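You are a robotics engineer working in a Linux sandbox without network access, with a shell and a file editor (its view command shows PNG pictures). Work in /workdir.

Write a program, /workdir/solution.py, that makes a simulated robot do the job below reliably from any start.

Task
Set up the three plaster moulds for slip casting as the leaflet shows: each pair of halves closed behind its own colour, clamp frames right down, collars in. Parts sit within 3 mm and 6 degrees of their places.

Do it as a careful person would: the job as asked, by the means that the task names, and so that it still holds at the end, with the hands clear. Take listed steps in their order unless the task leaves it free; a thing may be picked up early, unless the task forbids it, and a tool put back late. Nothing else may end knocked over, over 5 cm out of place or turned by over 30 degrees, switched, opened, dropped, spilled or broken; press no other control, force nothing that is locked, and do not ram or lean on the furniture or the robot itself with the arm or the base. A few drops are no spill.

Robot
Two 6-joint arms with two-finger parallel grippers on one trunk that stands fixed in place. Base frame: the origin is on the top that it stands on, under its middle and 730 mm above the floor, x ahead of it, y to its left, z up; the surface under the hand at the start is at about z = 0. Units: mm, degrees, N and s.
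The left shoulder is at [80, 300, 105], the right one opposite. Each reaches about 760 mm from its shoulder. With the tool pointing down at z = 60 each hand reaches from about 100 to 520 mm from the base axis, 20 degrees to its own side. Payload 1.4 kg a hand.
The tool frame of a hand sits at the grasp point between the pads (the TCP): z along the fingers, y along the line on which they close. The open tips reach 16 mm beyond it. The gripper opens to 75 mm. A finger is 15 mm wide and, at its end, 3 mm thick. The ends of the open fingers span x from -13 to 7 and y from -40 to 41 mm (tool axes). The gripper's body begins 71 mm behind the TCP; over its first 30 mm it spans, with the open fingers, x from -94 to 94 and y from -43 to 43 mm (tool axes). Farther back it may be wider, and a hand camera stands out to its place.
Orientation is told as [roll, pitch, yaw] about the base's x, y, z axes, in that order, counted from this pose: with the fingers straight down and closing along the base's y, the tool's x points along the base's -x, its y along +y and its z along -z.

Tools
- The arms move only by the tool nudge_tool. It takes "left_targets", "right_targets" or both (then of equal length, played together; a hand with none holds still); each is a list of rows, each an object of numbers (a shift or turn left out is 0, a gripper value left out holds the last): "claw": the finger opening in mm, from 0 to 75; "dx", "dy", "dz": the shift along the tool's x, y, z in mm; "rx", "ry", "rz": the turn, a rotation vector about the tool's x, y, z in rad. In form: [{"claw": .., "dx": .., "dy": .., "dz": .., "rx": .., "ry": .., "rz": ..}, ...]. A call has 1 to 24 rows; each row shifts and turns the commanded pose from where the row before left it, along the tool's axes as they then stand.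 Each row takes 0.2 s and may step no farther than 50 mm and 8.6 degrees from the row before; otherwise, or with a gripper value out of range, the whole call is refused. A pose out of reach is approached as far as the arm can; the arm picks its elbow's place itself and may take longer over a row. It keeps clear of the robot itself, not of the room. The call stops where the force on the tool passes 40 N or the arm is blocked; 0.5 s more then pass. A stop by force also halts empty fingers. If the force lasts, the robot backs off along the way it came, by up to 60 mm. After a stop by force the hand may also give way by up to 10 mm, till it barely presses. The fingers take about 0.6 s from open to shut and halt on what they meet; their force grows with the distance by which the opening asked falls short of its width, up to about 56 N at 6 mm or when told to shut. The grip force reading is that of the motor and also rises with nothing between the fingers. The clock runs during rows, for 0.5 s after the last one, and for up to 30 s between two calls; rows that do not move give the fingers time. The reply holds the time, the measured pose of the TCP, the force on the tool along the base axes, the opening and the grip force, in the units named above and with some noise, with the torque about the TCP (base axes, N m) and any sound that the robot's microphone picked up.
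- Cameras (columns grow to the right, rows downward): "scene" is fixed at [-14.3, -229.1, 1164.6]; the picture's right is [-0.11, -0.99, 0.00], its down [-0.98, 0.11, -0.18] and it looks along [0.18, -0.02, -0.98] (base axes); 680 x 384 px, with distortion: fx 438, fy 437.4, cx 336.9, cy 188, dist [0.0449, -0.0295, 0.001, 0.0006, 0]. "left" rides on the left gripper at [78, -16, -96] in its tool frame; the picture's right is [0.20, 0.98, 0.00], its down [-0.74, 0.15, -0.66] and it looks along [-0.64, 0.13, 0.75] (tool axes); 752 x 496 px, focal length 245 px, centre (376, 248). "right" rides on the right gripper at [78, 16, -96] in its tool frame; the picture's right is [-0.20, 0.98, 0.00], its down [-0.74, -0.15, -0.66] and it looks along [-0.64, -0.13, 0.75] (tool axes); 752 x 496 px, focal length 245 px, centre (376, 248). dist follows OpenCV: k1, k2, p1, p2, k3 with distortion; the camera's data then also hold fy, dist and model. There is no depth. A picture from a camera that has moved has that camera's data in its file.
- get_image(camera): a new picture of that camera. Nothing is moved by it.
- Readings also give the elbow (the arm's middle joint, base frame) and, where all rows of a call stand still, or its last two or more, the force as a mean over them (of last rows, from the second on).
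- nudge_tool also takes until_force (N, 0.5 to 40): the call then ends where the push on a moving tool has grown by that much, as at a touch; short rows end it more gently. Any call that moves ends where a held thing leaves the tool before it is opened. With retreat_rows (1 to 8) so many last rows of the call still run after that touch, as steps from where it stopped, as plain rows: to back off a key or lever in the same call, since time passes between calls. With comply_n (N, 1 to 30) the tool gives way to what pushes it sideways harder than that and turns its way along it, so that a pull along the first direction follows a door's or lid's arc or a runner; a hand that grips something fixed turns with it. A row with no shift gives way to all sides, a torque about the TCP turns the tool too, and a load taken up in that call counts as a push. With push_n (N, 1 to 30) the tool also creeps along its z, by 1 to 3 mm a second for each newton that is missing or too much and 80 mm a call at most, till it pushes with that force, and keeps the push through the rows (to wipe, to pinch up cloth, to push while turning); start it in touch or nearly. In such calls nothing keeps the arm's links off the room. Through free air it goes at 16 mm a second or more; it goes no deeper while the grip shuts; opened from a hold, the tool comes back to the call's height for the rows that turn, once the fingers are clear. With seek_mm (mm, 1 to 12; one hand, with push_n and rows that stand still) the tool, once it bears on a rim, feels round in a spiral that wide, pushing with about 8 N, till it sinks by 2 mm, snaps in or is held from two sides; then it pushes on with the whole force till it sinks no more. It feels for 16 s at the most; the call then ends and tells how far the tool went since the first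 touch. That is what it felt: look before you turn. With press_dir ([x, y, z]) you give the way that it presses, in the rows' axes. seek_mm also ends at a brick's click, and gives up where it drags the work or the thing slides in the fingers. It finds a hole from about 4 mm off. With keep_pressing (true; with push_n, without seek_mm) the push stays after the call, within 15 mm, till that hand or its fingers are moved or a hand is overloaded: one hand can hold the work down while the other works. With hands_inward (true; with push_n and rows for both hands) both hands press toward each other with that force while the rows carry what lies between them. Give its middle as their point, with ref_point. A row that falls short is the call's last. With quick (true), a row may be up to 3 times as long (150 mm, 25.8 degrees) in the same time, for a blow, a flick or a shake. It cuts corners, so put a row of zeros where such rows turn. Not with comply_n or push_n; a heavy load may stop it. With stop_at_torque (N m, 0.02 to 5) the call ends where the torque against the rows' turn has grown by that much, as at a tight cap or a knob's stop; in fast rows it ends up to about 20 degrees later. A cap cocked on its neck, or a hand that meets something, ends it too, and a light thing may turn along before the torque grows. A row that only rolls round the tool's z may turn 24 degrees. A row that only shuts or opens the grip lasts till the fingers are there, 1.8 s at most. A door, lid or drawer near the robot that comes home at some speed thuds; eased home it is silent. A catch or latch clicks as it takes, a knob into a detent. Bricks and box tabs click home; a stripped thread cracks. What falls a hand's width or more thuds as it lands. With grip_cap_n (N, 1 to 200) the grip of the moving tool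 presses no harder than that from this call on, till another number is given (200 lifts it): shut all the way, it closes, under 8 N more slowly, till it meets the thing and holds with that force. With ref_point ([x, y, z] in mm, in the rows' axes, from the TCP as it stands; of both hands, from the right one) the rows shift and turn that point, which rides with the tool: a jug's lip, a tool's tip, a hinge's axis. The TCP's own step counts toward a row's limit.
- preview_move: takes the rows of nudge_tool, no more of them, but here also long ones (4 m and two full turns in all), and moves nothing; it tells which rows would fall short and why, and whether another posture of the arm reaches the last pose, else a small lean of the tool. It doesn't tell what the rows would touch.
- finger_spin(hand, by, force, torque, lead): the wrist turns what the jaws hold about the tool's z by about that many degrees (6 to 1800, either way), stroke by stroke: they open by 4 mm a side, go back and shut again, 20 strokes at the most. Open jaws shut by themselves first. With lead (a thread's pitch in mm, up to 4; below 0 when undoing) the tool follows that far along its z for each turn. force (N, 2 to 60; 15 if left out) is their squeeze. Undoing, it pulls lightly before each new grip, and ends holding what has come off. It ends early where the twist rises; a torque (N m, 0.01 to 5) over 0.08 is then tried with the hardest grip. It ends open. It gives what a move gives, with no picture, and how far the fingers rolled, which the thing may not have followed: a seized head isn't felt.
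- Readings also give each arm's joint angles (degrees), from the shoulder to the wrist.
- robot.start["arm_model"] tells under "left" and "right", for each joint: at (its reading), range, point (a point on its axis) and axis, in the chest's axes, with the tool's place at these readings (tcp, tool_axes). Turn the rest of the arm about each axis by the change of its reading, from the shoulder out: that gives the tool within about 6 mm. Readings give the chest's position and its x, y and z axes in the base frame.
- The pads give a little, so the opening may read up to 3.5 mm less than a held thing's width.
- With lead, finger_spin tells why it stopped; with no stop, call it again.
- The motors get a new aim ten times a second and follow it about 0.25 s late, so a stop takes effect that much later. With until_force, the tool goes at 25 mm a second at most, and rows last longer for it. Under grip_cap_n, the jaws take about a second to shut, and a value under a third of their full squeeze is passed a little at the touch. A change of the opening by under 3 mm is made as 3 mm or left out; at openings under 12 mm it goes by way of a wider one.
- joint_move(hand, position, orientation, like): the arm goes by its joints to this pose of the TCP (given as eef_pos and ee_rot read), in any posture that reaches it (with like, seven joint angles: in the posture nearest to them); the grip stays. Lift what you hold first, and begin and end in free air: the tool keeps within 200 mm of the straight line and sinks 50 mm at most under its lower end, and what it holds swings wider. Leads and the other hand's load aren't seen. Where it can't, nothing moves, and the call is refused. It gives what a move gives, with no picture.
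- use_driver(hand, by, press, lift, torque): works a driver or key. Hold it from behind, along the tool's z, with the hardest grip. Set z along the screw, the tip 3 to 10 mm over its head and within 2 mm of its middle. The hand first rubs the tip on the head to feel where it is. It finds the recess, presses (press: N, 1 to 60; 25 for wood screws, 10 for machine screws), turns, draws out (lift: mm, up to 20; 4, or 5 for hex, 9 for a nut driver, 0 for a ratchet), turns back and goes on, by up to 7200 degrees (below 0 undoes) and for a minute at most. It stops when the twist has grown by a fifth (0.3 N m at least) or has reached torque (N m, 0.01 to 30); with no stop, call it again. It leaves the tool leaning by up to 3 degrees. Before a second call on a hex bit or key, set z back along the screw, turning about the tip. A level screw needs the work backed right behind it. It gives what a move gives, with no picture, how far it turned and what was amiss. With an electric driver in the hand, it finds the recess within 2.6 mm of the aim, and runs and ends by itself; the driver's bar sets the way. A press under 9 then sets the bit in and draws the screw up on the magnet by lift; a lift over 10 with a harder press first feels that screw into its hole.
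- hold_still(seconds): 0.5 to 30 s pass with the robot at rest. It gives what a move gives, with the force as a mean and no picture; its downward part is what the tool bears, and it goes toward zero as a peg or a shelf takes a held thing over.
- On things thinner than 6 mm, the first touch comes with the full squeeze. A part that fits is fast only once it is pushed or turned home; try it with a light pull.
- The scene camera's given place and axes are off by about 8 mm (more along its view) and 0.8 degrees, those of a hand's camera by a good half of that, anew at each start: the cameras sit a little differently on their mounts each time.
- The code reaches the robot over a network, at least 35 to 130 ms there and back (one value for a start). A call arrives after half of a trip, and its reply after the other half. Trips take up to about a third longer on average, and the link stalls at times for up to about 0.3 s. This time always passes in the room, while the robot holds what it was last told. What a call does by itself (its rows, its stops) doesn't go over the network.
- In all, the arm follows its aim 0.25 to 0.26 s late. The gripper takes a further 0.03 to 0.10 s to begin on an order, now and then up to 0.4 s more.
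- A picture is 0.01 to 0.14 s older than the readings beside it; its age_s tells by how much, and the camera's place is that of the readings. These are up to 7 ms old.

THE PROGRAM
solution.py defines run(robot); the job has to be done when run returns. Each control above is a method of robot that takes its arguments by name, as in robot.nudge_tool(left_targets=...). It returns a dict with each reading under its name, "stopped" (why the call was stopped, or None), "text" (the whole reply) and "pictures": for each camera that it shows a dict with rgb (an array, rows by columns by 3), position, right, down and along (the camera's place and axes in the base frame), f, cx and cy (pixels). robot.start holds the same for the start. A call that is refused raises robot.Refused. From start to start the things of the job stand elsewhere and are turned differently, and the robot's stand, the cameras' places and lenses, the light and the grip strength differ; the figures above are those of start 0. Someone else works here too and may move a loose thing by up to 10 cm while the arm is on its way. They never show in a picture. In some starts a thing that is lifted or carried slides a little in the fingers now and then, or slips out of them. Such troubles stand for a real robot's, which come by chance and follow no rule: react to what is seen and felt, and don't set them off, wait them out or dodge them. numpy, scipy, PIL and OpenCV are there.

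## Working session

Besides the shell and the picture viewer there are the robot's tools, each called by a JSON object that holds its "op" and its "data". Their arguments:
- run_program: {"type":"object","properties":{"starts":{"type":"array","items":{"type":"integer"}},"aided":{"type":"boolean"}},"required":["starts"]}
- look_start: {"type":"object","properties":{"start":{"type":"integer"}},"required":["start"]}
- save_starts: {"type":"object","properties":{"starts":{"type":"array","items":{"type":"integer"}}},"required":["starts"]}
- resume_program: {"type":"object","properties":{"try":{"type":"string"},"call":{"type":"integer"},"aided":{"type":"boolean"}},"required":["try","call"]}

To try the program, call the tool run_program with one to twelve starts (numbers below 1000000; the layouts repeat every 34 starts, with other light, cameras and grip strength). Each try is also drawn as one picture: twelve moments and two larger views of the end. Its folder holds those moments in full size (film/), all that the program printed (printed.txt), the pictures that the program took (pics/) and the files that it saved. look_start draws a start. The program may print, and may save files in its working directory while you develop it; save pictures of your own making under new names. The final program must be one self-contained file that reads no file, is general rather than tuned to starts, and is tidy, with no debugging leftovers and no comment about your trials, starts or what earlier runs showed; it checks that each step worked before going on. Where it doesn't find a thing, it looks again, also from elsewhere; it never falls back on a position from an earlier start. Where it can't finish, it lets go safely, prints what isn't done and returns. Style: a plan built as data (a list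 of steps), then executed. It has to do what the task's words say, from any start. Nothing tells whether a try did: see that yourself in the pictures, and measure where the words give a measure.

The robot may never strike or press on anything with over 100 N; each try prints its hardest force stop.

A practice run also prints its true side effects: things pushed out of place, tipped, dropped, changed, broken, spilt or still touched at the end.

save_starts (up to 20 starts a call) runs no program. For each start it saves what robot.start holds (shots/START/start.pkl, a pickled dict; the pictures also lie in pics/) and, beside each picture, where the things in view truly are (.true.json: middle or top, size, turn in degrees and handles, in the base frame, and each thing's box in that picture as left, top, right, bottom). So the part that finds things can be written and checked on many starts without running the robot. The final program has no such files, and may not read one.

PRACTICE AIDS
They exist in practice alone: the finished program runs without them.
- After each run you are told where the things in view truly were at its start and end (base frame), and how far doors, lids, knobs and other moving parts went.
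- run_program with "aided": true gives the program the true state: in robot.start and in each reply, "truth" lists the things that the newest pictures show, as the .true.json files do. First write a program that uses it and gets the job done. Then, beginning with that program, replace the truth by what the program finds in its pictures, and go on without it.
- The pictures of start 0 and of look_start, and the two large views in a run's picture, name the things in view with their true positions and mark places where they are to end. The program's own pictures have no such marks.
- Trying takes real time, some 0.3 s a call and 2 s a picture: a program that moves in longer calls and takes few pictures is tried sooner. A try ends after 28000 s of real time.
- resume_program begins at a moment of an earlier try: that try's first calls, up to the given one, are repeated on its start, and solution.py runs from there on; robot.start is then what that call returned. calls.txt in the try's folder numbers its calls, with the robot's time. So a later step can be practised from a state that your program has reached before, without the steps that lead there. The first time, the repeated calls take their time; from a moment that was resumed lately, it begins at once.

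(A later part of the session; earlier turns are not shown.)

View /workdir/runs/023_start238/film.png

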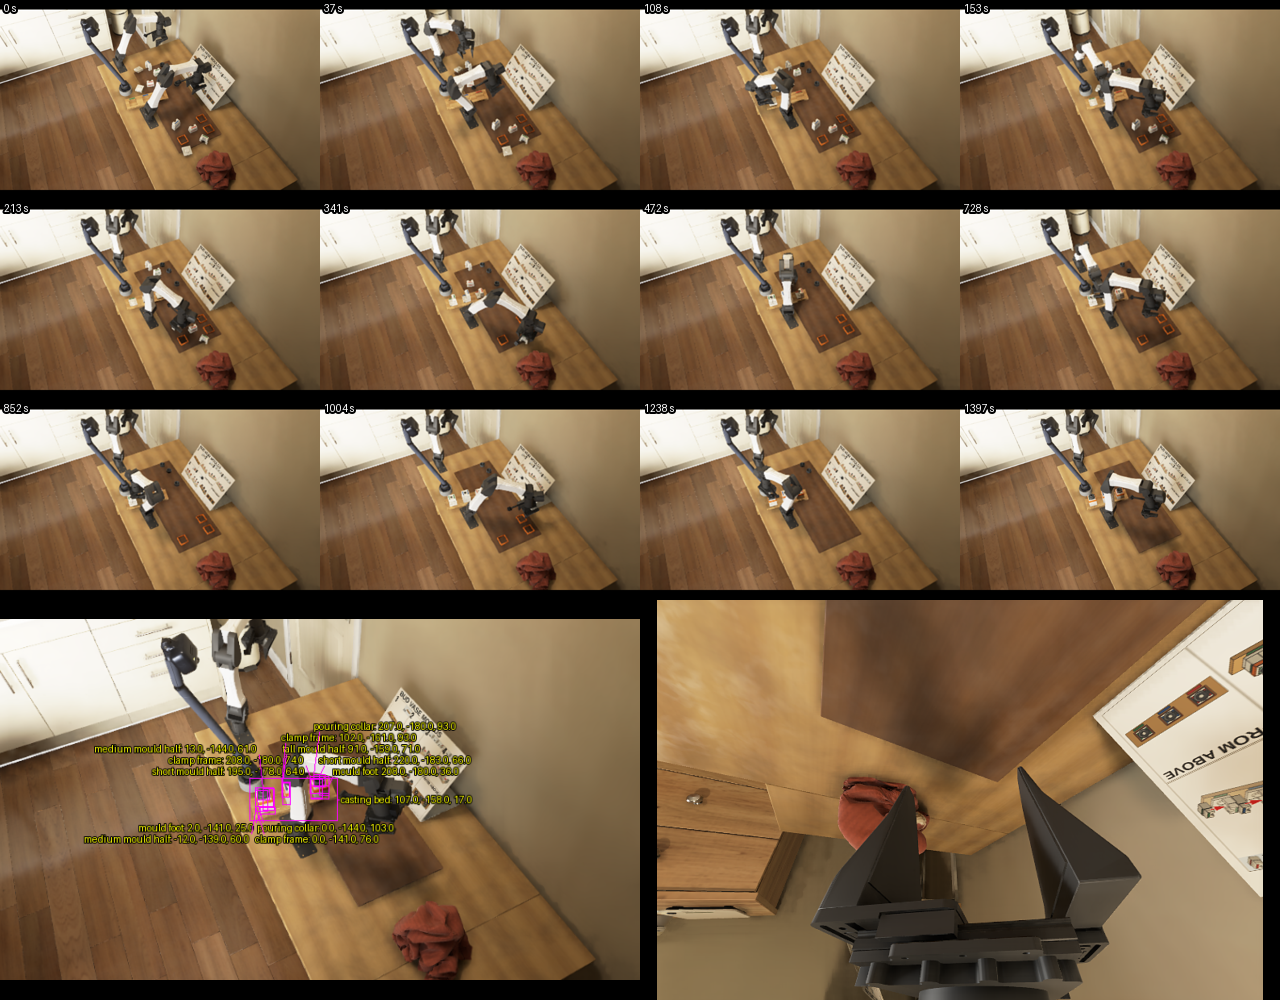

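```bash
cd /workdir && ls && wc -l src/*.py && export OMP_NUM_THREADS=1 OPENBLAS_NUM_THREADS=1 && python vw.py 023_start238 298,301,302,307,310,311,312 110 4
```

```text
P.json
bias.pkl
build.py
cams.pkl
cast.pkl
cast2.pkl
col.pkl
col2.pkl
common.py
dev.py
e1.py
e2.py
e3.py
fake.py
fingerV.npy
head0.py
kin0.py
kinres.pkl
lg.sh
lint.py
mon.sh
mont.py
o0.txt
o1.txt
obs.pkl
old
pics
pr.pkl
reach.py
runs
scenes
sg.sh
sheet.py
shots
solution.py
src
start0
sub.py
t0.py
t_34.py
t_band.py
t_band2.py
t_bed.py
t_beds.py
t_beh.py
t_bias.py
t_bias2.py
t_board.py
t_cast.py
t_cast2.py
t_cast3.py
t_cast4.py
t_cast5.py
t_cen.py
t_col.py
t_col2.py
t_creep.py
t_crop.py
t_ctl.py
t_ctl2.py
t_ctl3.py
t_dbg.py
t_drift.py
t_end.py
t_err.py
t_face.py
t_find.py
t_find2.py
t_finger.py
t_finger2.py
t_first.py
t_fitall.py
t_fric.py
t_gap.py
t_guard.py
t_ins.py
t_kin.py
t_kin2.py
t_kin3.py
t_knock.py
t_kp.py
t_lash.py
t_leaf.py
t_leaf2.py
t_lf.py
t_lf2.py
t_lf3.py
t_lk.py
t_load.py
t_map.py
t_marks.py
t_model.py
t_p2.py
t_p3.py
t_p4.py
t_p5.py
t_p6.py
t_p7.py
t_p8.py
t_params.py
t_pinch.py
t_plan.py
t_pr.py
t_probe.py
t_rect.py
t_rel.py
t_res.py
t_rim.py
t_sc.py
t_shape.py
t_side.py
t_sink.py
t_slant.py
t_still.py
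t_tr.py
t_trace.py
t_why.py
t_world.py
t_x.py
t_y.py
t_y2.py
t_y3.py
tab.py
tr.py
v
vw.py
x_cap.py
x_ctl.py
x_dev.py
x_one.py
x_probe.py
x_short.py
x_survey.py
    95 src/a_math.py
   233 src/b_shapes.py
   246 src/c_fit.py
   235 src/d_arm.py
   162 src/e_world.py
   457 src/f_find.py
   435 src/g_plan.py
    61 src/h_steps.py
   413 src/i_hands.py
   335 src/j_job.py
  2672 total
```

```bash
cd /workdir && cat src/j_job.py
```

```text
# ---------------------------------------------------------------- the job

SEARCHED = [np.array([x, y, 20.0]) for x in (60, 230, 400) for y in range(-500, 501, 200)]
LEVEL = np.array([1, 1, 0, 0, 0, 1])
NUDGED = spread((2, 2, 0.1), (0.05, 0.05, 0.7))     # how far the bed may have gone since it was last seen


class Job:
    PATIENCE = 12                     # troubles without getting any further, before it gives up
    TIME_LIMIT = 3600                 # and seconds in all

    def __init__(self, robot, stages):
        self.hands, self.stages = Hands(robot), stages
        self.world, self.sight = self.hands.world, self.hands.sight
        self.done, self.placed, self.doubted = set(), {}, set()
        self.redone = dict.fromkeys(POCKETS, 0)
        self.chance = np.random.default_rng(0)

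    @property
    def bed(self):
        return next((thing for thing in self.world.things if thing.shape is BED_SHAPE), None)

    def step(self, stage, colour):
        return next((s for steps in self.stages for s in steps if (s.stage, s.colour) == (stage, colour)), None)

    def mould(self, colour):
        return [thing for step, thing in self.placed.items() if step.colour == colour]

    def loose(self):
        return [thing for thing in self.world.things if thing.shape.radius < 100 and not thing.absent
                and thing not in self.placed.values()]

    def strays(self):
        """The loose things that lie on the bed, the topmost first."""
        back, bounds = inv(self.bed.pose), np.ptp(BED_SHAPE.outline[:, :2], axis=0) / 2 + 5
        things = [t for t in self.loose() if (np.abs(apply(back, t.centre) - BED_SHAPE.centre)[:2] < bounds).all()]
        return sorted(things, key=lambda t: -t.centre[2])

    def misfit(self, step, thing, place=None):
        """How a thing lies against the step's place, in the bed's axes."""
        seen = inv(self.bed.pose) @ (thing.pose if place is None else place)
        errors = np.array([offset(step.place, seen @ twin) for twin in thing.shape.twins])
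        return errors[np.abs(errors[:, 5]).argmin()] * (1, 1, 1, 1, 1, thing.shape is not COLLAR_SHAPE)

    def sits(self, step, thing, leeway=0.0):
        """Whether a thing is in the step's place; a half may still have some way to go."""
        error = self.misfit(step, thing)
        return (not thing.lost and not (step.pairs and thing.misses > 2)
                and norm(error[:2]) < 2.9 + 2 * bool(step.gap) + leeway and -4 < error[2] < 2.6 + leeway
                and max(norm(error[3:5]), abs(error[5])) < (4.5 + leeway) * DEG)

    def base(self, step):
        """What the step's part comes to stand on."""
        stage = "foot" if step.gap else step.fits
        return self.placed.get(self.step(stage, step.colour), self.bed)

    def rocks(self, colour):
        """Whether a load in that pocket may tip the bed over the board's edge, one way or the other."""
        depth = on_board(self.sight.board.pose, apply(self.bed.pose, POCKETS[colour] * X))
        return depth > -10 if angle(self.bed.pose[:3, 2], Z) > 1.5 * DEG else depth < 10

    def goal(self, step, engaged=False):
        """The step's place, lined up with the part that it has to fit; once they engage, set off to draw that home."""
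        other = self.step(step.fits, step.colour)
        shift = LEVEL * self.misfit(other, self.placed[other]) if other else np.zeros(6)
        off = norm(shift[:2]) + 1e-9
        shift[:2] *= -min(0.5, 0.5 / off) if engaged else max(0, 1 - step.give / off)
        shift[5] *= step.fits != "foot"
        return self.bed.pose @ stepped(step.place, shift) @ pose(-step.gap * X)

    def take_stock(self):
        views = self.hands.survey()
        self.sight.settle(views)
        self.sight.take_stock(views)
        self.sight.cloth = self.sight.clutter(views)
        log_scene(self)  #DEV

    def search(self, shape, near=None):
        """Looks for a thing of that shape: first around a place where it was, then all over the table."""
        spots = [(spot + self.chance.uniform(-50, 50, 3) * (1, 1, 0), 2) for spot in SEARCHED]
        if near is not None:
            spots = [(np.r_[near[:2], 20], 5), *sorted(spots, key=lambda spot: norm(spot[0] - near))]
        views, wanted = [], self.sight.missing()[shape]
        for spot, count in spots:
            for i, (view, _) in enumerate(self.hands.views_of(spot, count)):
                views = views[-11:] + [view]
                if len(views) > 1:
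                    self.sight.take_stock(views, POSSIBLE if len(views) > 3 else SURE, True, i in (2, 4))
                if self.sight.missing().get(shape, 0) < wanted:
                    log_scene(self)  #DEV
                    return
        raise Trouble(f"a {shape.name} is nowhere to be seen")

    def recover(self, thing):
        """Looks for a thing that has left its place; it may have knocked against what stood near."""
        log("== LOST", thing.shape.name, thing.centre.round())  #DEV
        riders = {rider: inv(thing.pose) @ rider.pose for rider in self.placed.values() if thing is self.bed}
        for rider in riders:
            rider.absent = True
        for other in self.loose():
            if norm((other.centre - thing.centre)[:2]) < 120:
                self.world.loosen(other, spread((3, 3, 0.2), (0.2, 0.2, 4)))
        self.doubted.update(step.colour for step, part in self.placed.items()
                            if part in riders or norm((part.centre - thing.centre)[:2]) < 130)
        self.search(thing.shape, thing.centre)
        for rider, place in riders.items():
            self.world.put(rider, thing.pose @ place, spread((1, 1, 0.2), (0.2, 0.2, 1.5)), rider.base)

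    def halves(self, colour):
        return [self.step("left half", colour), self.step("right half", colour)]

    def join(self, step, couple):
        """From now on, the two halves of a mould count as one thing."""
        self.world.things = [thing for thing in self.world.things if thing not in couple.members]
        for half in self.halves(step.colour):
            del self.placed[half]
        return self.world.add(step.shape, couple.pose, spread((1, 1, 0.3), 0.5), self.base(step))

    def split(self, step, pair):
        """A pair that may have come apart counts as two halves again."""
        log("== SPLIT", step.colour)  #DEV
        self.world.things.remove(pair)
        for half in self.halves(step.colour):
            place = pair.pose @ pose(turn=half.place[:3, :3]) @ pose(-0.5 * X)
            self.placed[half] = self.world.add(half.shape, place, spread((2, 1, 0.5), (0.5, 0.5, 2)), self.base(half))
        self.doubted.add(step.colour)

    def undo(self, step):
        """Strikes off a step, and the later ones of the same mould."""
        log("== UNDO", step)  #DEV
        order = [other for steps in self.stages for other in steps if other.colour == step.colour]
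        for other in reversed(order[order.index(step):]):
            self.done.discard(other)
            self.placed.pop(other, None)
            for pair in [thing for thing in self.world.things if other.pairs and thing.shape is other.shape]:
                self.split(other, pair)

    def inspect(self, colour):
        """Looks at a mould from two sides, and strikes off the steps whose parts are not in their places."""
        spot = apply(self.bed.pose, (POCKETS[colour], 0, 50))
        things = self.mould(colour) + [thing for thing in self.strays() if norm((thing.centre - spot)[:2]) < 50]
        uppers = [thing for thing in things if thing.shape is not FOOT_SHAPE] or things
        plays = {thing: step.play for step, thing in self.placed.items()}
        self.world.loosen(self.bed, NUDGED)
        for thing in uppers:
            play = min(1.5, plays.get(thing, np.inf) / 3)
            self.world.loosen(thing, spread((play, play, 0.8), (0.5, 0.5, 1.3 * play)))
        looks = [fits for _, fits in self.hands.views_of(spot, 2, self.bed, *uppers)]
        if not looks:
            raise Trouble(f"the {colour} mould can't be looked at")
        for thing in uppers:
            if max((fits[thing].support for fits in looks if thing in fits), default=1) < 0.53:
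                thing.lose()
        self.doubted.discard(colour)
        for step, thing in list(self.placed.items()):
            if step.colour == colour: log("== SEEN", step, show(self.misfit(step, thing)), [round(f[thing].support, 2) for f in looks if thing in f])  #DEV
            if thing in uppers and step in self.done and not self.sits(step, thing, 0.3 * min(self.redone[colour], 3)):
                self.redone[colour] += 1
                self.undo(step)

    def candidates(self, steps):
        """The things that the steps could be done with, and those on the bed that have to be cleared away first."""
        strays, shapes = self.strays(), [step.shape for step in steps]
        if steps[0].pairs and not strays:
            return [Couple(step.shape, [self.placed[half] for half in self.halves(step.colour)]) for step in steps], []
        wanted = [thing for thing in strays or self.loose() if thing.shape in shapes]
        return wanted, [thing for thing in strays if thing not in wanted
                        or sum(norm((thing.centre - other.centre)[:2]) < 60 for other in strays) > 1]

    def placings(self, things, steps, daring):
        """For each of the things and each step that it suits: the cost, the next move, the thing and the step."""
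        for thing in things:
            router = Router(self.sight, thing, self.hands.risk, daring)
            for step in (step for step in steps if step.shape is thing.shape):
                move = router.route(ending(router, step, self.bed.pose @ step.place, self.mould(step.colour)))
                if move:
                    yield move.cost + 6 * self.rocks(step.colour), move, thing, step

    def removals(self, things, daring):
        """The same for moves that take the things out of the way."""
        for thing in things:
            move = Router(self.sight, thing, self.hands.risk, daring).removal()
            if move:
                yield move.cost, move, thing, None

    def choose(self, steps):
        """The cheapest next move for any of the steps, with its thing and its step; or one that clears the way."""
        wanted, blocking = self.candidates(steps)
        near = [thing for thing in self.loose() if any(0 < norm(thing.centre - w.centre) < 100 for w in wanted)]
        for daring in (False, True):
            options = [*self.placings([] if blocking else wanted, steps, daring)]
            options = options or [*self.removals(blocking[:1] or near, daring)]
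            if options:
                return min(options, key=lambda option: option[0])[1:]
        for thing in set(blocking[:1] or wanted) & set(self.loose()):
            thing.lose()
        raise Trouble(f"there is no way to do the {steps[0]}")

    def take(self, move, thing, step):
        """Gets a thing into the fingers; two halves are pressed shut by that, and become a pair."""
        couple = isinstance(thing, Couple)
        if couple:
            self.doubted.add(step.colour)
        held = self.hands.grasp(thing, move)
        if held is None:
            if couple:
                self.undo(self.step("right half", step.colour))
            else:
                thing.lose()
            raise Trouble(f"the {thing.shape.name} was not gripped well")
        self.hands.load = Load(self.join(step, thing) if couple else thing, move, held)

    def do(self, move, thing, step):
        hands, bed = self.hands, self.bed
        log("== DO", step or thing.shape.name, move.arm.hand, move.final, round(move.cost, 1), thing.centre.round(), round(angle(move.grip.pose[:3, 2], -Z) / DEG), move.grip.width); log_scene(self, 0)  #DEV
        self.take(move, thing, step)
        thing = hands.load.thing
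        if not move.final:
            hands.lift()
            return hands.set_down(move.goal)
        side = min(thing.shape.twins, key=lambda twin: norm(offset(bed.pose @ step.place @ twin, move.goal)[3:]))
        watched = [bed, *self.mould(step.colour)]

        def goal():
            return self.goal(step) @ side

        if (np.abs(hands.error(goal())) < slack(6, 6, 10, 10)).all():
            hands.look(*watched)
        else:
            hands.lift()
            hands.bring(goal() @ pose(-step.slide * X), max(step.depth + 16, 22))
            hands.confirm(bed, NUDGED)
            if step.slide:
                hands.align(lambda: goal() @ pose((-step.slide / 3, 0, 3.5)), slack(2, 2, 2, 2), watched, 1)
        self.doubted.add(step.colour)
        other = self.step(step.fits, step.colour)
        if other and not self.sits(other, self.placed[other], 1.5):
            raise Trouble(f"the {other} has left its place")
        if not step.depth:
            hands.land(goal, 1.4 if step.gap else 1.0, watched)
        elif not hands.insert(goal, step.depth, watched, step.tries):
            if step.shape is FRAME_SHAPE:
                self.undo(self.step(step.fits, step.colour))
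            raise Trouble(f"the {step} does not go in")
        elif step.fits:
            hands.centre(lambda: self.goal(step, True) @ side, watched)
        base = self.base(step)
        self.world.loosen(bed, NUDGED / 8)
        hands.jostle(watched)
        aside, play = np.clip(-in_axes(goal()) @ hands.error(goal()), -step.play, step.play), min(1, step.play * 0.7)
        plain = hands.release(goal() @ stepped(np.eye(4), LEVEL * aside), spread((play, play, 1.2), (1, 1, 1.5)), base)
        log("== RESULT", step, show(self.misfit(step, thing)), [show(self.misfit(s, t)) for s, t in self.placed.items() if t in watched[2:]])  #DEV
        self.done.add(step)
        self.placed[step] = thing
        if plain and all(self.sits(s, part) for s, part in self.placed.items() if s.colour == step.colour):
            self.doubted.discard(step.colour)
            seated = bed.pose @ stepped(step.place, LEVEL * self.misfit(step, thing))
            self.world.put(thing, seated, spread((0.8 * play, 0.8 * play, 0.3), (0.3, 0.3, 1.2)), base)

    def put_away(self):
        """Sets the load down on free ground, or else where it came from; it has to be made out afresh there."""
        load = self.hands.load
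        load.thing.pose = self.world.tool(self.hands.arm) @ load.pose
        place = Router(self.sight, load.thing, self.hands.risk).refuge(load.move)
        log("== PUT AWAY", place is not None and place[:3, 3].round())  #DEV
        self.hands.set_down(load.origin if place is None else place)
        if not self.bed.lost:
            load.thing.lose()

    def advance(self, steps):
        """Puts right what a trouble has left, or else does the next thing toward these steps."""
        for thing in self.loose():
            if thing.misses > 2:
                thing.lose()
        for colour, shape in PAIR_SHAPES.items():
            if any(thing.lost and thing.shape is shape for thing in self.world.things):
                return self.undo(self.step("closed pair", colour))
        lost = [thing for thing in self.world.things if thing.lost]
        unseen = [step.shape for step in steps if step.shape in self.sight.missing()]
        if not self.bed:
            self.search(BED_SHAPE)
        elif self.bed.lost:
            self.recover(self.bed)
        elif self.hands.load:
            self.put_away()
        elif self.doubted:
            self.inspect(min(self.doubted))
        elif lost:
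            self.recover(lost[0])
        elif unseen:
            self.search(unseen[0])
        elif not steps[0].shape:
            self.inspect(steps[0].colour)
            self.done.update(steps[:self.open_steps() == steps])
        else:
            self.do(*self.choose(steps))

    def open_steps(self):
        """What is left of the first stage that is not done."""
        return next(filter(None, ([step for step in steps if step not in self.done] for steps in self.stages)), [])

    def run(self):
        self.take_stock()
        troubles = furthest = 0
        while (self.open_steps() or self.doubted) and troubles < self.PATIENCE and self.hands.clock < self.TIME_LIMIT:
            before = len(self.done)
            try:
                self.advance(self.open_steps())
                troubles += len(self.done) < before
            except Trouble as trouble:
                log("== TROUBLE", trouble); log_scene(self, 0)  #DEV
                troubles += 1
                self.hands.back_off()
            if len(self.done) > furthest:
                troubles, furthest = 0, len(self.done)
        self.finish()

    def finish(self):
        """Leaves the hands empty and clear, and tells what is not done."""
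        for action in (self.put_away, self.hands.lay_down):
            with contextlib.suppress(Trouble):
                if self.hands.load:
                    action()
        with contextlib.suppress(Trouble):
            self.hands.use(None)
        undone = [str(step) for stage in self.stages for step in stage
                  if step not in self.done or step in self.placed and not self.sits(step, self.placed[step], 0.3)]
        undone += [f"a new look at the {colour} mould" for colour in sorted(self.doubted)]
        print(f"Not done: {', '.join(undone)}." if undone else "All three moulds are set up.")


def run(robot):
    Job(robot, leaflet_steps()).run()
```

```bash
cd /workdir && cat src/i_hands.py
```

```text
# ---------------------------------------------------------------- picking and placing

class Trouble(Exception):
    """A move did not go as meant."""


class NoWay(Trouble):
    """A move was not begun, since something is in the way."""


SURVEY = [(0, 300, 205, 14, 0), (0, 170, 200, 14, 0), (45, 170, 200, 14, 0), (90, 170, 200, 14, 0),
          (45, 280, 205, 14, 0), (45, 260, 205, 14, 110), (-10, 280, 205, 14, 70), (-40, 280, 205, 14, 0),
          (-45, 170, 200, 14, 0), (-90, 170, 200, 14, 0), (-45, 230, 205, 14, -110)]
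PARKED = (45, 270, 205, 14, 0)
SQUEEZES = (30, 56)
AT_BITE = pose(BITE)


def slack(across, height, tilt, yaw):
    return np.array([across, across, height, tilt * DEG, tilt * DEG, yaw * DEG])


class Load:
    """A thing in the fingers. It may swing between the pads and now and then slides, but stays flat against them."""
    DISTRUST = 6                      # picture after picture has the same faults

    def __init__(self, thing, move, held):
        self.thing, self.move, self.pose, thing.absent = thing, move, held, True
        self.doubt, self.origin = self.play(1), thing.pose @ move.twin
        self.misses = 0               # how often in a row it did not show as it should

    def about_bite(self, doubt):
        arm = lever(self.pose[:3, 3] - BITE)
        return arm @ doubt @ arm.T

    def play(self, scale):
        return self.about_bite(spread((scale, 0.4, scale), (0.5, 1.5 * scale, 0.5)))

    def follow(self, view, things):
        """Mends its pose in the tool's axes by a picture."""
        shape, axes, seen = self.thing.shape, in_axes(view.mount), inv(view.mount) @ self.pose
        near, own = in_front(view, shape, view.camera @ seen, things), axes @ self.doubt @ axes.T
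        fit = fit_shape(view, shape, seen, (seen, self.DISTRUST * np.linalg.inv(own)), near, (3, 2, 2))
        if fit.support < 0.72:
            slid = max((track(view, shape, seen, axes @ self.play(scale) @ axes.T, near) for scale in (1.5, 4)),
                       key=lambda f: f.support)
            if slid.support > max(0.55, 1.25 * fit.support):
                fit, own = slid, axes @ self.play(1.5) @ axes.T
                log("== SLID", show(offset(self.pose, view.mount @ fit.seen)))  #DEV
        log("load", round(fit.support, 2), show(offset(self.pose, view.mount @ fit.seen)))  #DEV
        self.misses = 0 if fit.support > 0.5 else self.misses + 1
        if not self.misses:
            self.pose = view.mount @ fit.seen
            self.doubt = axes.T @ np.linalg.inv(np.linalg.inv(own) + fit.info / self.DISTRUST) @ axes
        self.doubt = self.doubt + self.about_bite(spread((0.07, 0.04, 0.07), (0.07, 0.7, 0.07)))


class Hands:
    """Moves the arms, one at a time, by what their cameras see."""

    def __init__(self, robot):
        self.arms = [Arm(robot, hand) for hand in HANDS]
        self.world = World(self.arms)
        self.sight = Sight(robot, self.world)
        self.arm = self.load = self.aimed = None

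    @property
    def clock(self):
        return max(arm.clock for arm in self.arms)

    def go(self, path, **options):
        stopped = drive({self.arm: path}, **options)
        if self.load and self.arm.opening < self.load.move.grip.width - 9:
            thing, thing.pose = self.load.thing, self.world.tool(self.arm) @ self.load.pose
            self.load = self.aimed = None
            thing.lose()
            raise Trouble(f"the {thing.shape.name} slipped out")
        if stopped:
            raise Trouble(f"the {self.arm.hand} arm was stopped: {stopped}")
        if options.get("free", True) and norm(self.arm.force) > 20:
            raise Trouble(f"the {self.arm.hand} arm has met something")

    def travel(self, goal, **options):
        """Takes the working arm to a posture, around whatever is in the way."""
        arm, other = sorted(self.arms, key=lambda arm: arm is not self.arm)
        points = hand_points(round(arm.opening / 5) * 5)
        if self.load:
            points = np.vstack([points, apply(self.load.pose, shape_points(self.load.thing.shape))])
        paths = transits(self.world, Terrain(self.sight, (), other), arm, goal, points, 0 if self.load else 120)
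        path = next((path for path in paths if "would meet" not in arm.preview(path, options.get("claw"))), None)
        if path is None:
            raise NoWay("there is no free way")
        log("travel", arm.hand, [arm.linkage.tool(q)[:3, 3].round() for q in path])  #DEV
        self.go([q for q in path for _ in range(2)], stride=32 if self.load else 45, **options)

    def over(self, arm, tool, height):
        """A posture so high over a pose of the tool: straight over it, if the wrist allows."""
        high = raised(tool, height)
        q = self.world.posture(arm, high)
        if arm.linkage.room(q) < 3 * DEG or norm(offset(self.world.tool(arm, q), high)) > 1:
            q = aloft(arm.linkage, self.world.posture(arm, tool), high[2, 3])
        return q

    def permits(self, arm, tool, opening):
        """Whether the robot would take the parked arm down to a pose."""
        top = self.over(arm, tool, 65)
        path = [aloft(arm.linkage, q, 200, inward) for q, inward in ((arm.aim, 0), (top, 0), (top, 1))]
        path += [top, *(self.world.posture(arm, raised(tool, height)) for height in (25, 0))]
        return "short" not in arm.preview(path, opening)

    def risk(self, arm, tool, opening):
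        """The cost of a pose at which the robot would balk, or nearly, for coming too close to its own body."""
        if headroom(self.world, arm, reading(self.world, arm, tool[None]), hand_points(opening))[0] > 100:
            return 0
        for known, risk in arm.risks:
            if (np.abs(offset(known, tool)) < slack(2, 2, 2, 2)).all():
                return risk
        self.use(None)
        stand = min([0 * X, *(other.linkage.base for other in self.arms)], key=lambda base: norm(base - tool[:3, 3]))
        nearer = shifted(tool, 5 * unit((stand - tool[:3, 3]) * (1, 1, 0)) - 4 * Z)
        risk = np.inf if not self.permits(arm, tool, opening) else 0 if self.permits(arm, nearer, opening) else 6
        log("== risk", arm.hand, tool[:3, 3].round(), tool[:3, 2].round(1), risk)  #DEV
        arm.risks.append((tool, risk))
        return risk

    def use(self, arm):
        """Makes an arm the working one, and parks the other."""
        if self.arm not in (None, arm):
            self.travel(lookout(self.arm.linkage, *PARKED), claw=75)
        self.arm = arm

    def survey(self):
        """Both cameras look over their halves of the table, and visit its middle at different times."""
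        views = []
        for stands in zip(SURVEY, SURVEY[:1] + SURVEY[:0:-1]):
            paths = {arm: [lookout(arm.linkage, *stand)] for arm, stand in zip(self.arms, stands)}
            if not views:
                for arm, path in paths.items():
                    path.insert(0, np.r_[arm.q[0], path[0][1:5], arm.q[5]])
            drive(paths, claw=75, rest=2)
            views += [self.sight.snap(arm) for arm in self.arms]
        drive({arm: [lookout(arm.linkage, *PARKED)] for arm in self.arms})
        return views

    def views_of(self, spot, count, *first):
        """Looks at a spot from several sides, one by one."""
        stands = viewpoints(self.world, Terrain(self.sight), spot, count, [self.arm] if self.load else self.arms)
        for arm, q in sorted(stands, key=lambda stand: stand[0] is not self.arm):
            with contextlib.suppress(NoWay):
                self.use(arm)
                self.travel(q, claw=None if self.load else 75, rest=2)
                yield self.look(*first)

    def look(self, *first):
        """Takes a picture with the working hand; gives it with the fits of the things in it."""
        view, hiders = self.sight.snap(self.arm), []
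        if self.load:
            self.load.follow(view, self.world.things)
            hiders = [(self.load.thing.shape, inv(view.mount) @ self.load.pose)]
        for bed in self.world.things:
            if bed.shape is BED_SHAPE and any(thing is bed or thing.rides_on(bed) for thing in first):
                self.world.loosen(bed, self.sight.sway(bed))
        fits = self.sight.follow(view, first, hiders)
        for shape, seen in hiders:
            view.free &= ~view.painted(shape.corners, seen, 3)
        if self.load and self.load.misses == 3:
            raise Trouble(f"what the fingers hold does not look like the {self.load.thing.shape.name}")
        return view, fits

    @property
    def frame(self):
        """What the hand is steered by: its load, or else the point between its fingertips."""
        return self.load.pose if self.load else AT_BITE

    def error(self, goal):
        return offset(self.world.tool(self.arm) @ self.frame, goal)

    def height(self, goal):
        return -self.error(goal)[2]

    def steer(self, goal, within, drag=0.0, stride=12, rest=3, **options):
        """A short, straight move to the goal. With a drag, the wrist aims that far past it, to overcome friction."""
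        tool = self.world.tool(self.arm)
        q, start = self.world.posture(self.arm, goal, self.frame, within), tool @ self.frame
        if self.arm.linkage.room(q) < -2 * DEG or np.abs(q - self.arm.q).max() > 45 * DEG:
            raise Trouble("the goal is out of reach")
        slopes = lever(start[:3, 3] - tool[:3, 3]) @ self.arm.linkage.jacobian(q)
        q[3:] += np.linalg.solve(slopes[[0, 1, 5], 3:], drag * unit((goal - start)[:3, 3] * (1, 1, 0)))
        path = [q]
        if norm(goal[:3, 3] - start[:3, 3]) > 30:
            path.insert(0, self.world.posture(self.arm, stepped(start, offset(start, goal) / 2), self.frame))
        log("steer", show(offset(start, goal)), ((q - self.arm.link) / DEG).round(2), drag or "")  #DEV
        self.go(path, stride=stride, rest=rest, **options)

    def align(self, goal, within, watched, tries=4):
        """Steers and looks until the hand is at the goal, which is worked out anew after each look."""
        for _ in range(tries):
            if (np.abs(self.error(goal())) < within).all():
                break
            self.steer(goal(), within)
            self.look(*watched)
        log("aligned", show(self.error(goal())))  #DEV
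        return (np.abs(self.error(goal())) < 2.5 * within).all()

    def rise(self, by, **options):
        """Draws the hand up along its pads, as far as the wrist allows."""
        tool = self.world.tool(self.arm)
        path = [self.world.posture(self.arm, raised(tool, height)) for height in np.linspace(0, by, 5)[1:]]
        path = [q for q in path if self.arm.linkage.room(q) > DEG and np.abs(q - self.arm.q).max() < 45 * DEG]
        if len(path) < 4:
            path.append(aloft(self.arm.linkage, path[-1] if path else self.arm.link, tool[2, 3] + by))
        self.go(path, stride=15, **options)

    def back_off(self):
        """Draws the hand up from wherever a move went wrong, and shuns the pose that it was making for."""
        if self.aimed is not None:
            self.arm.shunned.append(self.aimed)
            self.aimed = None
        with contextlib.suppress(Trouble):
            if self.arm and self.world.tool(self.arm)[2, 3] < 180:
                self.rise(45, rest=2)

    def confirm(self, whole, doubt):
        """Makes sure that a thing is still there, though shifted by up to the doubt; tells whether it shows plainly."""
        for thing in whole.members:
            self.world.loosen(thing, doubt)
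        view, fits = self.look(*whole.members)
        for thing in set(whole.members) & set(fits):
            fit, near = fits[thing], in_front(view, thing.shape, thing.pose, set(self.world.things) - {thing})
            log("confirm", fit.support, view.likeness(thing.shape, fit, near))  #DEV
            if (fit.support < 0.35 and fit.length > 100 if thing.shape is BED_SHAPE
                    else fit.support < 0.45 or not thing.base and view.likeness(thing.shape, fit, near) < 0.1):
                thing.lose()
                self.aimed = None
                raise Trouble(f"the {thing.shape.name} is not where it was")
        return all(fits[thing].support > 0.6 for thing in whole.members if thing in fits)

    def straddle(self, thing, move):
        """Brings the open fingers down on both sides of a thing."""
        def goal(height=0.0):
            return raised(thing.pose @ move.twin @ move.grip.pose, height) @ AT_BITE

        def clear():
            return ((apply(thing.pose, thing.shape.outline) - goal()[:3, 3]) @ upward(goal())).max() + 10

        self.aimed, paired = goal() @ inv(AT_BITE), len(thing.shape.parts) > 1
        self.travel(self.over(self.arm, self.aimed, clear() + 45), claw=move.grip.opening, rest=2)
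        self.confirm(thing, spread((4, 4, 0.2), (0.2, 0.2, 4)) / (1 + 5 * paired))
        self.steer(goal(clear() + 6), None, stride=20)
        self.confirm(thing, spread((1.5, 1.5, 0.2), (0.2, 0.2, 1.5)) / (1 + 5 * paired))
        if not self.align(lambda: goal(clear() + 6), slack(2.5, 6, 3, 3), thing.members, 3):
            raise Trouble(f"the fingers can't be brought over the {thing.shape.name}")
        self.steer(goal(1), None)
        self.confirm(thing, spread((1, 1, 0.2), (0.2, 0.2, 1)) / (1 + 5 * paired))
        if not self.align(goal, slack(0.9, 2, 2, 1.2) if paired else slack(1.4, 1.6, 3, 2.5), thing.members, 3):
            raise Trouble(f"the fingers don't get down beside the {thing.shape.name}")

    def grasp(self, thing, move):
        """Takes hold of a thing and gives its pose in the tool's axes; None if the fingers don't close to its width."""
        self.use(move.arm)
        self.straddle(thing, move)
        grip = move.grip
        bite, meant = inv(thing.pose @ move.twin) @ self.world.tool(self.arm) @ AT_BITE, grip.pose @ AT_BITE
        across = meant[:3, 1].round()
        bite = shifted(bite, across * (across @ (meant - bite)[:3, 3]))
        for squeeze in SQUEEZES:
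            self.go([self.arm.link], claw=0, rest=4, free=False, grip_cap_n=squeeze)
            excess = self.arm.opening - grip.width
            log("closed", self.arm.opening, show(in_axes(meant) @ offset(meant, bite)))  #DEV
            if -6 < excess < (0.3 if grip.width > 40 else 4.5):
                if excess < 0.3:
                    bite[:3, :3] = aligning(bite[:3, 1], across) @ bite[:3, :3]
                return AT_BITE @ inv(bite)
        self.let_go(grip)
        return None

    def lift(self):
        self.rise(28, rest=2)
        self.look()

    def let_go(self, grip):
        self.load = None
        self.go([], free=False)
        self.go([self.arm.link], claw=grip.opening, rest=3, free=False)

    def release(self, place, doubt, base=None):
        """Opens the fingers, draws back and looks whether the thing has come to rest where it should."""
        thing, tool = self.load.thing, self.world.tool(self.arm)
        self.world.put(thing, place, doubt, base)
        self.let_go(self.load.move.grip)
        self.rise(apply(thing.pose, thing.shape.outline)[:, 2].max() - apply(tool, BITE)[2] + 25, rest=2)
        self.aimed = None
        return self.confirm(thing, spread(0.1, 0.1))

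    def bring(self, goal, height):
        """Carries the load to some height over the goal."""
        self.aimed = goal @ inv(self.frame)
        self.travel(self.world.posture(self.arm, shifted(goal, height * Z), self.frame), rest=2)

    def jostle(self, things):
        """Allows that whatever stands on a foot has been pushed about on it."""
        for thing in things:
            if thing.base and thing.base.shape is FOOT_SHAPE:
                self.world.loosen(thing, spread((0.6, 0.6, 0.03), (0.03, 0.03, 0.6)))

    def press(self, goal, watched, drag=0.0):
        """Aims the load at a goal that it may not get to; the arm's own give makes the push."""
        self.steer(goal, slack(0.5, 1, 2.5, 1), drag, stride=5, free=False)
        self.jostle(watched)
        self.look(*watched)

    def set_down(self, goal):
        """Stands the load on level ground."""
        self.bring(goal, 22)
        self.look()
        self.align(lambda: shifted(goal, 7 * Z), slack(5, 3, 2, 6), (), 2)
        goal = shifted(goal, -self.error(goal)[:3] * (1, 1, 0))
        for push in (2.5, 5):
            self.press(shifted(goal, -push * Z), ())
            if self.height(goal) < 1.2:
                break
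        thing = self.load.thing
        self.release(self.world.tool(self.arm) @ self.load.pose, spread((1.5, 1.5, 2), 2.5))
        self.world.put(thing, *self.sight.seat(thing.shape, thing.pose))

    def lay_down(self):
        """Lowers the load where it is, until it touches, and lets it go."""
        held = self.world.tool(self.arm) @ self.load.pose
        drops = np.linspace(0, apply(held, self.load.thing.shape.outline)[:, 2].min() + 10, 6)[1:]
        drive({self.arm: [self.world.posture(self.arm, shifted(held, -drop * Z), self.frame) for drop in drops]},
              free=False, until_force=10)
        self.let_go(self.load.move.grip)
        self.rise(70)

    def arc(self):
        """The load's step as the shoulder alone lowers it by a millimetre, and the shoulder's turn for that."""
        arm = self.world.tool(self.arm)[:3, :3] @ self.frame[:3, 3]
        slope = lever(arm) @ self.arm.linkage.jacobian(self.arm.q)[:, 1]
        return slope / -slope[2], 1 / -slope[2]

    def poise(self, goal, watched, tilt, highest):
        """Holds the load a little over the goal, just where the shoulder alone would lower it there."""
        def over():
            height = self.height(goal())
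            return stepped(goal(), -self.arc()[0] * (height if 1.5 < height < highest else (1.5 + highest) / 2))

        self.align(over, slack(0.55, 1.4, tilt, 0.8), watched, 5)

    def dip(self, by, watched):
        """Lowers the load by the shoulder alone: the other joints stay at rest, so that it does not stray."""
        q = self.arm.link
        q[1] += by * self.arc()[1]
        log("dip", round(by, 1))  #DEV
        self.go([q], stride=4, rest=2, free=False)
        self.look(*watched)

    def land(self, goal, within, watched):
        """Stands the load on its foot; where it comes down too far off, lifts it and tries again."""
        for attempt in range(5):
            log("landing", attempt, show(in_axes(goal()) @ self.error(goal())))  #DEV
            if (np.abs(self.error(goal())) < slack(within, 1.3, 2.5, 1.5) * (1 + max(0, attempt - 1) / 4)).all():
                return
            if attempt < 4:
                self.poise(goal, watched, 1.5, 4.5)
                self.dip(self.height(goal()) + 2.5, watched)
                if self.height(goal()) > 1.2:
                    self.dip(self.height(goal()) + 4, watched)
        raise Trouble(f"the {self.load.thing.shape.name} does not come down in its place")

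    def sink(self, goal, depth, watched):
        """Lowers the load step by step. Stuck on the rim, it is slid lightly toward its goal; further down, pushed."""
        self.dip(self.height(goal()) - depth + 5.5, watched)
        before, stuck = depth - 1.5, 0
        for _ in range(10):
            height = self.height(goal())
            stuck, before = stuck + 1 if height > before - 1 else 0, height
            log("sinking", stuck, show(self.error(goal())))  #DEV
            if height < 1 + 0.8 * stuck and height < depth / 2:
                return True
            if stuck > 2:
                break
            if height > depth - 3:
                self.press(goal() @ pose((height - (1.8 if stuck else 3)) * Z), watched, 3.5 * stuck)
            else:
                self.press(goal() @ pose((max(height - 8, -2.5) - 3 * stuck) * Z), watched)
        return False

    def insert(self, goal, depth, watched, tries):
        """Lowers the load into or over what takes it; each try is set off by so much along the camera's view."""
        bed, far = watched[0], unit(self.world.camera(self.arm)[:3, 2] @ goal()[:3, :3] * (1, 1, 0))
        for aside in np.outer(tries, far):
            self.poise(lambda: goal() @ pose(aside + depth * Z), watched, 2, 6)
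            if any(part.misses > 1 for part in watched if len(part.shape.parts) > 1):
                break
            on_bed = inv(bed.pose) @ goal() @ pose(aside)
            if self.sink(lambda: bed.pose @ on_bed, depth, watched):
                return True
        return False

    def centre(self, goal, watched):
        """Draws the load sideways to the goal, along with what it sits in; pulls the harder while nothing gives."""
        drag, before = 0.0, np.zeros(2)
        eased = pose((max(0.0, self.height(goal())) + 0.7) * Z)
        for _ in range(4):
            error = self.error(goal())[:2]
            log("centring", drag, show(self.error(goal())))  #DEV
            if norm(error) < 0.9:
                break
            left, before = error @ before / (before @ before + 1e-9), error
            drag = drag + 2.5 if left > 0.6 else drag / 2 if left > 0 else 0.0
            self.press(goal() @ eased, watched, drag)
```

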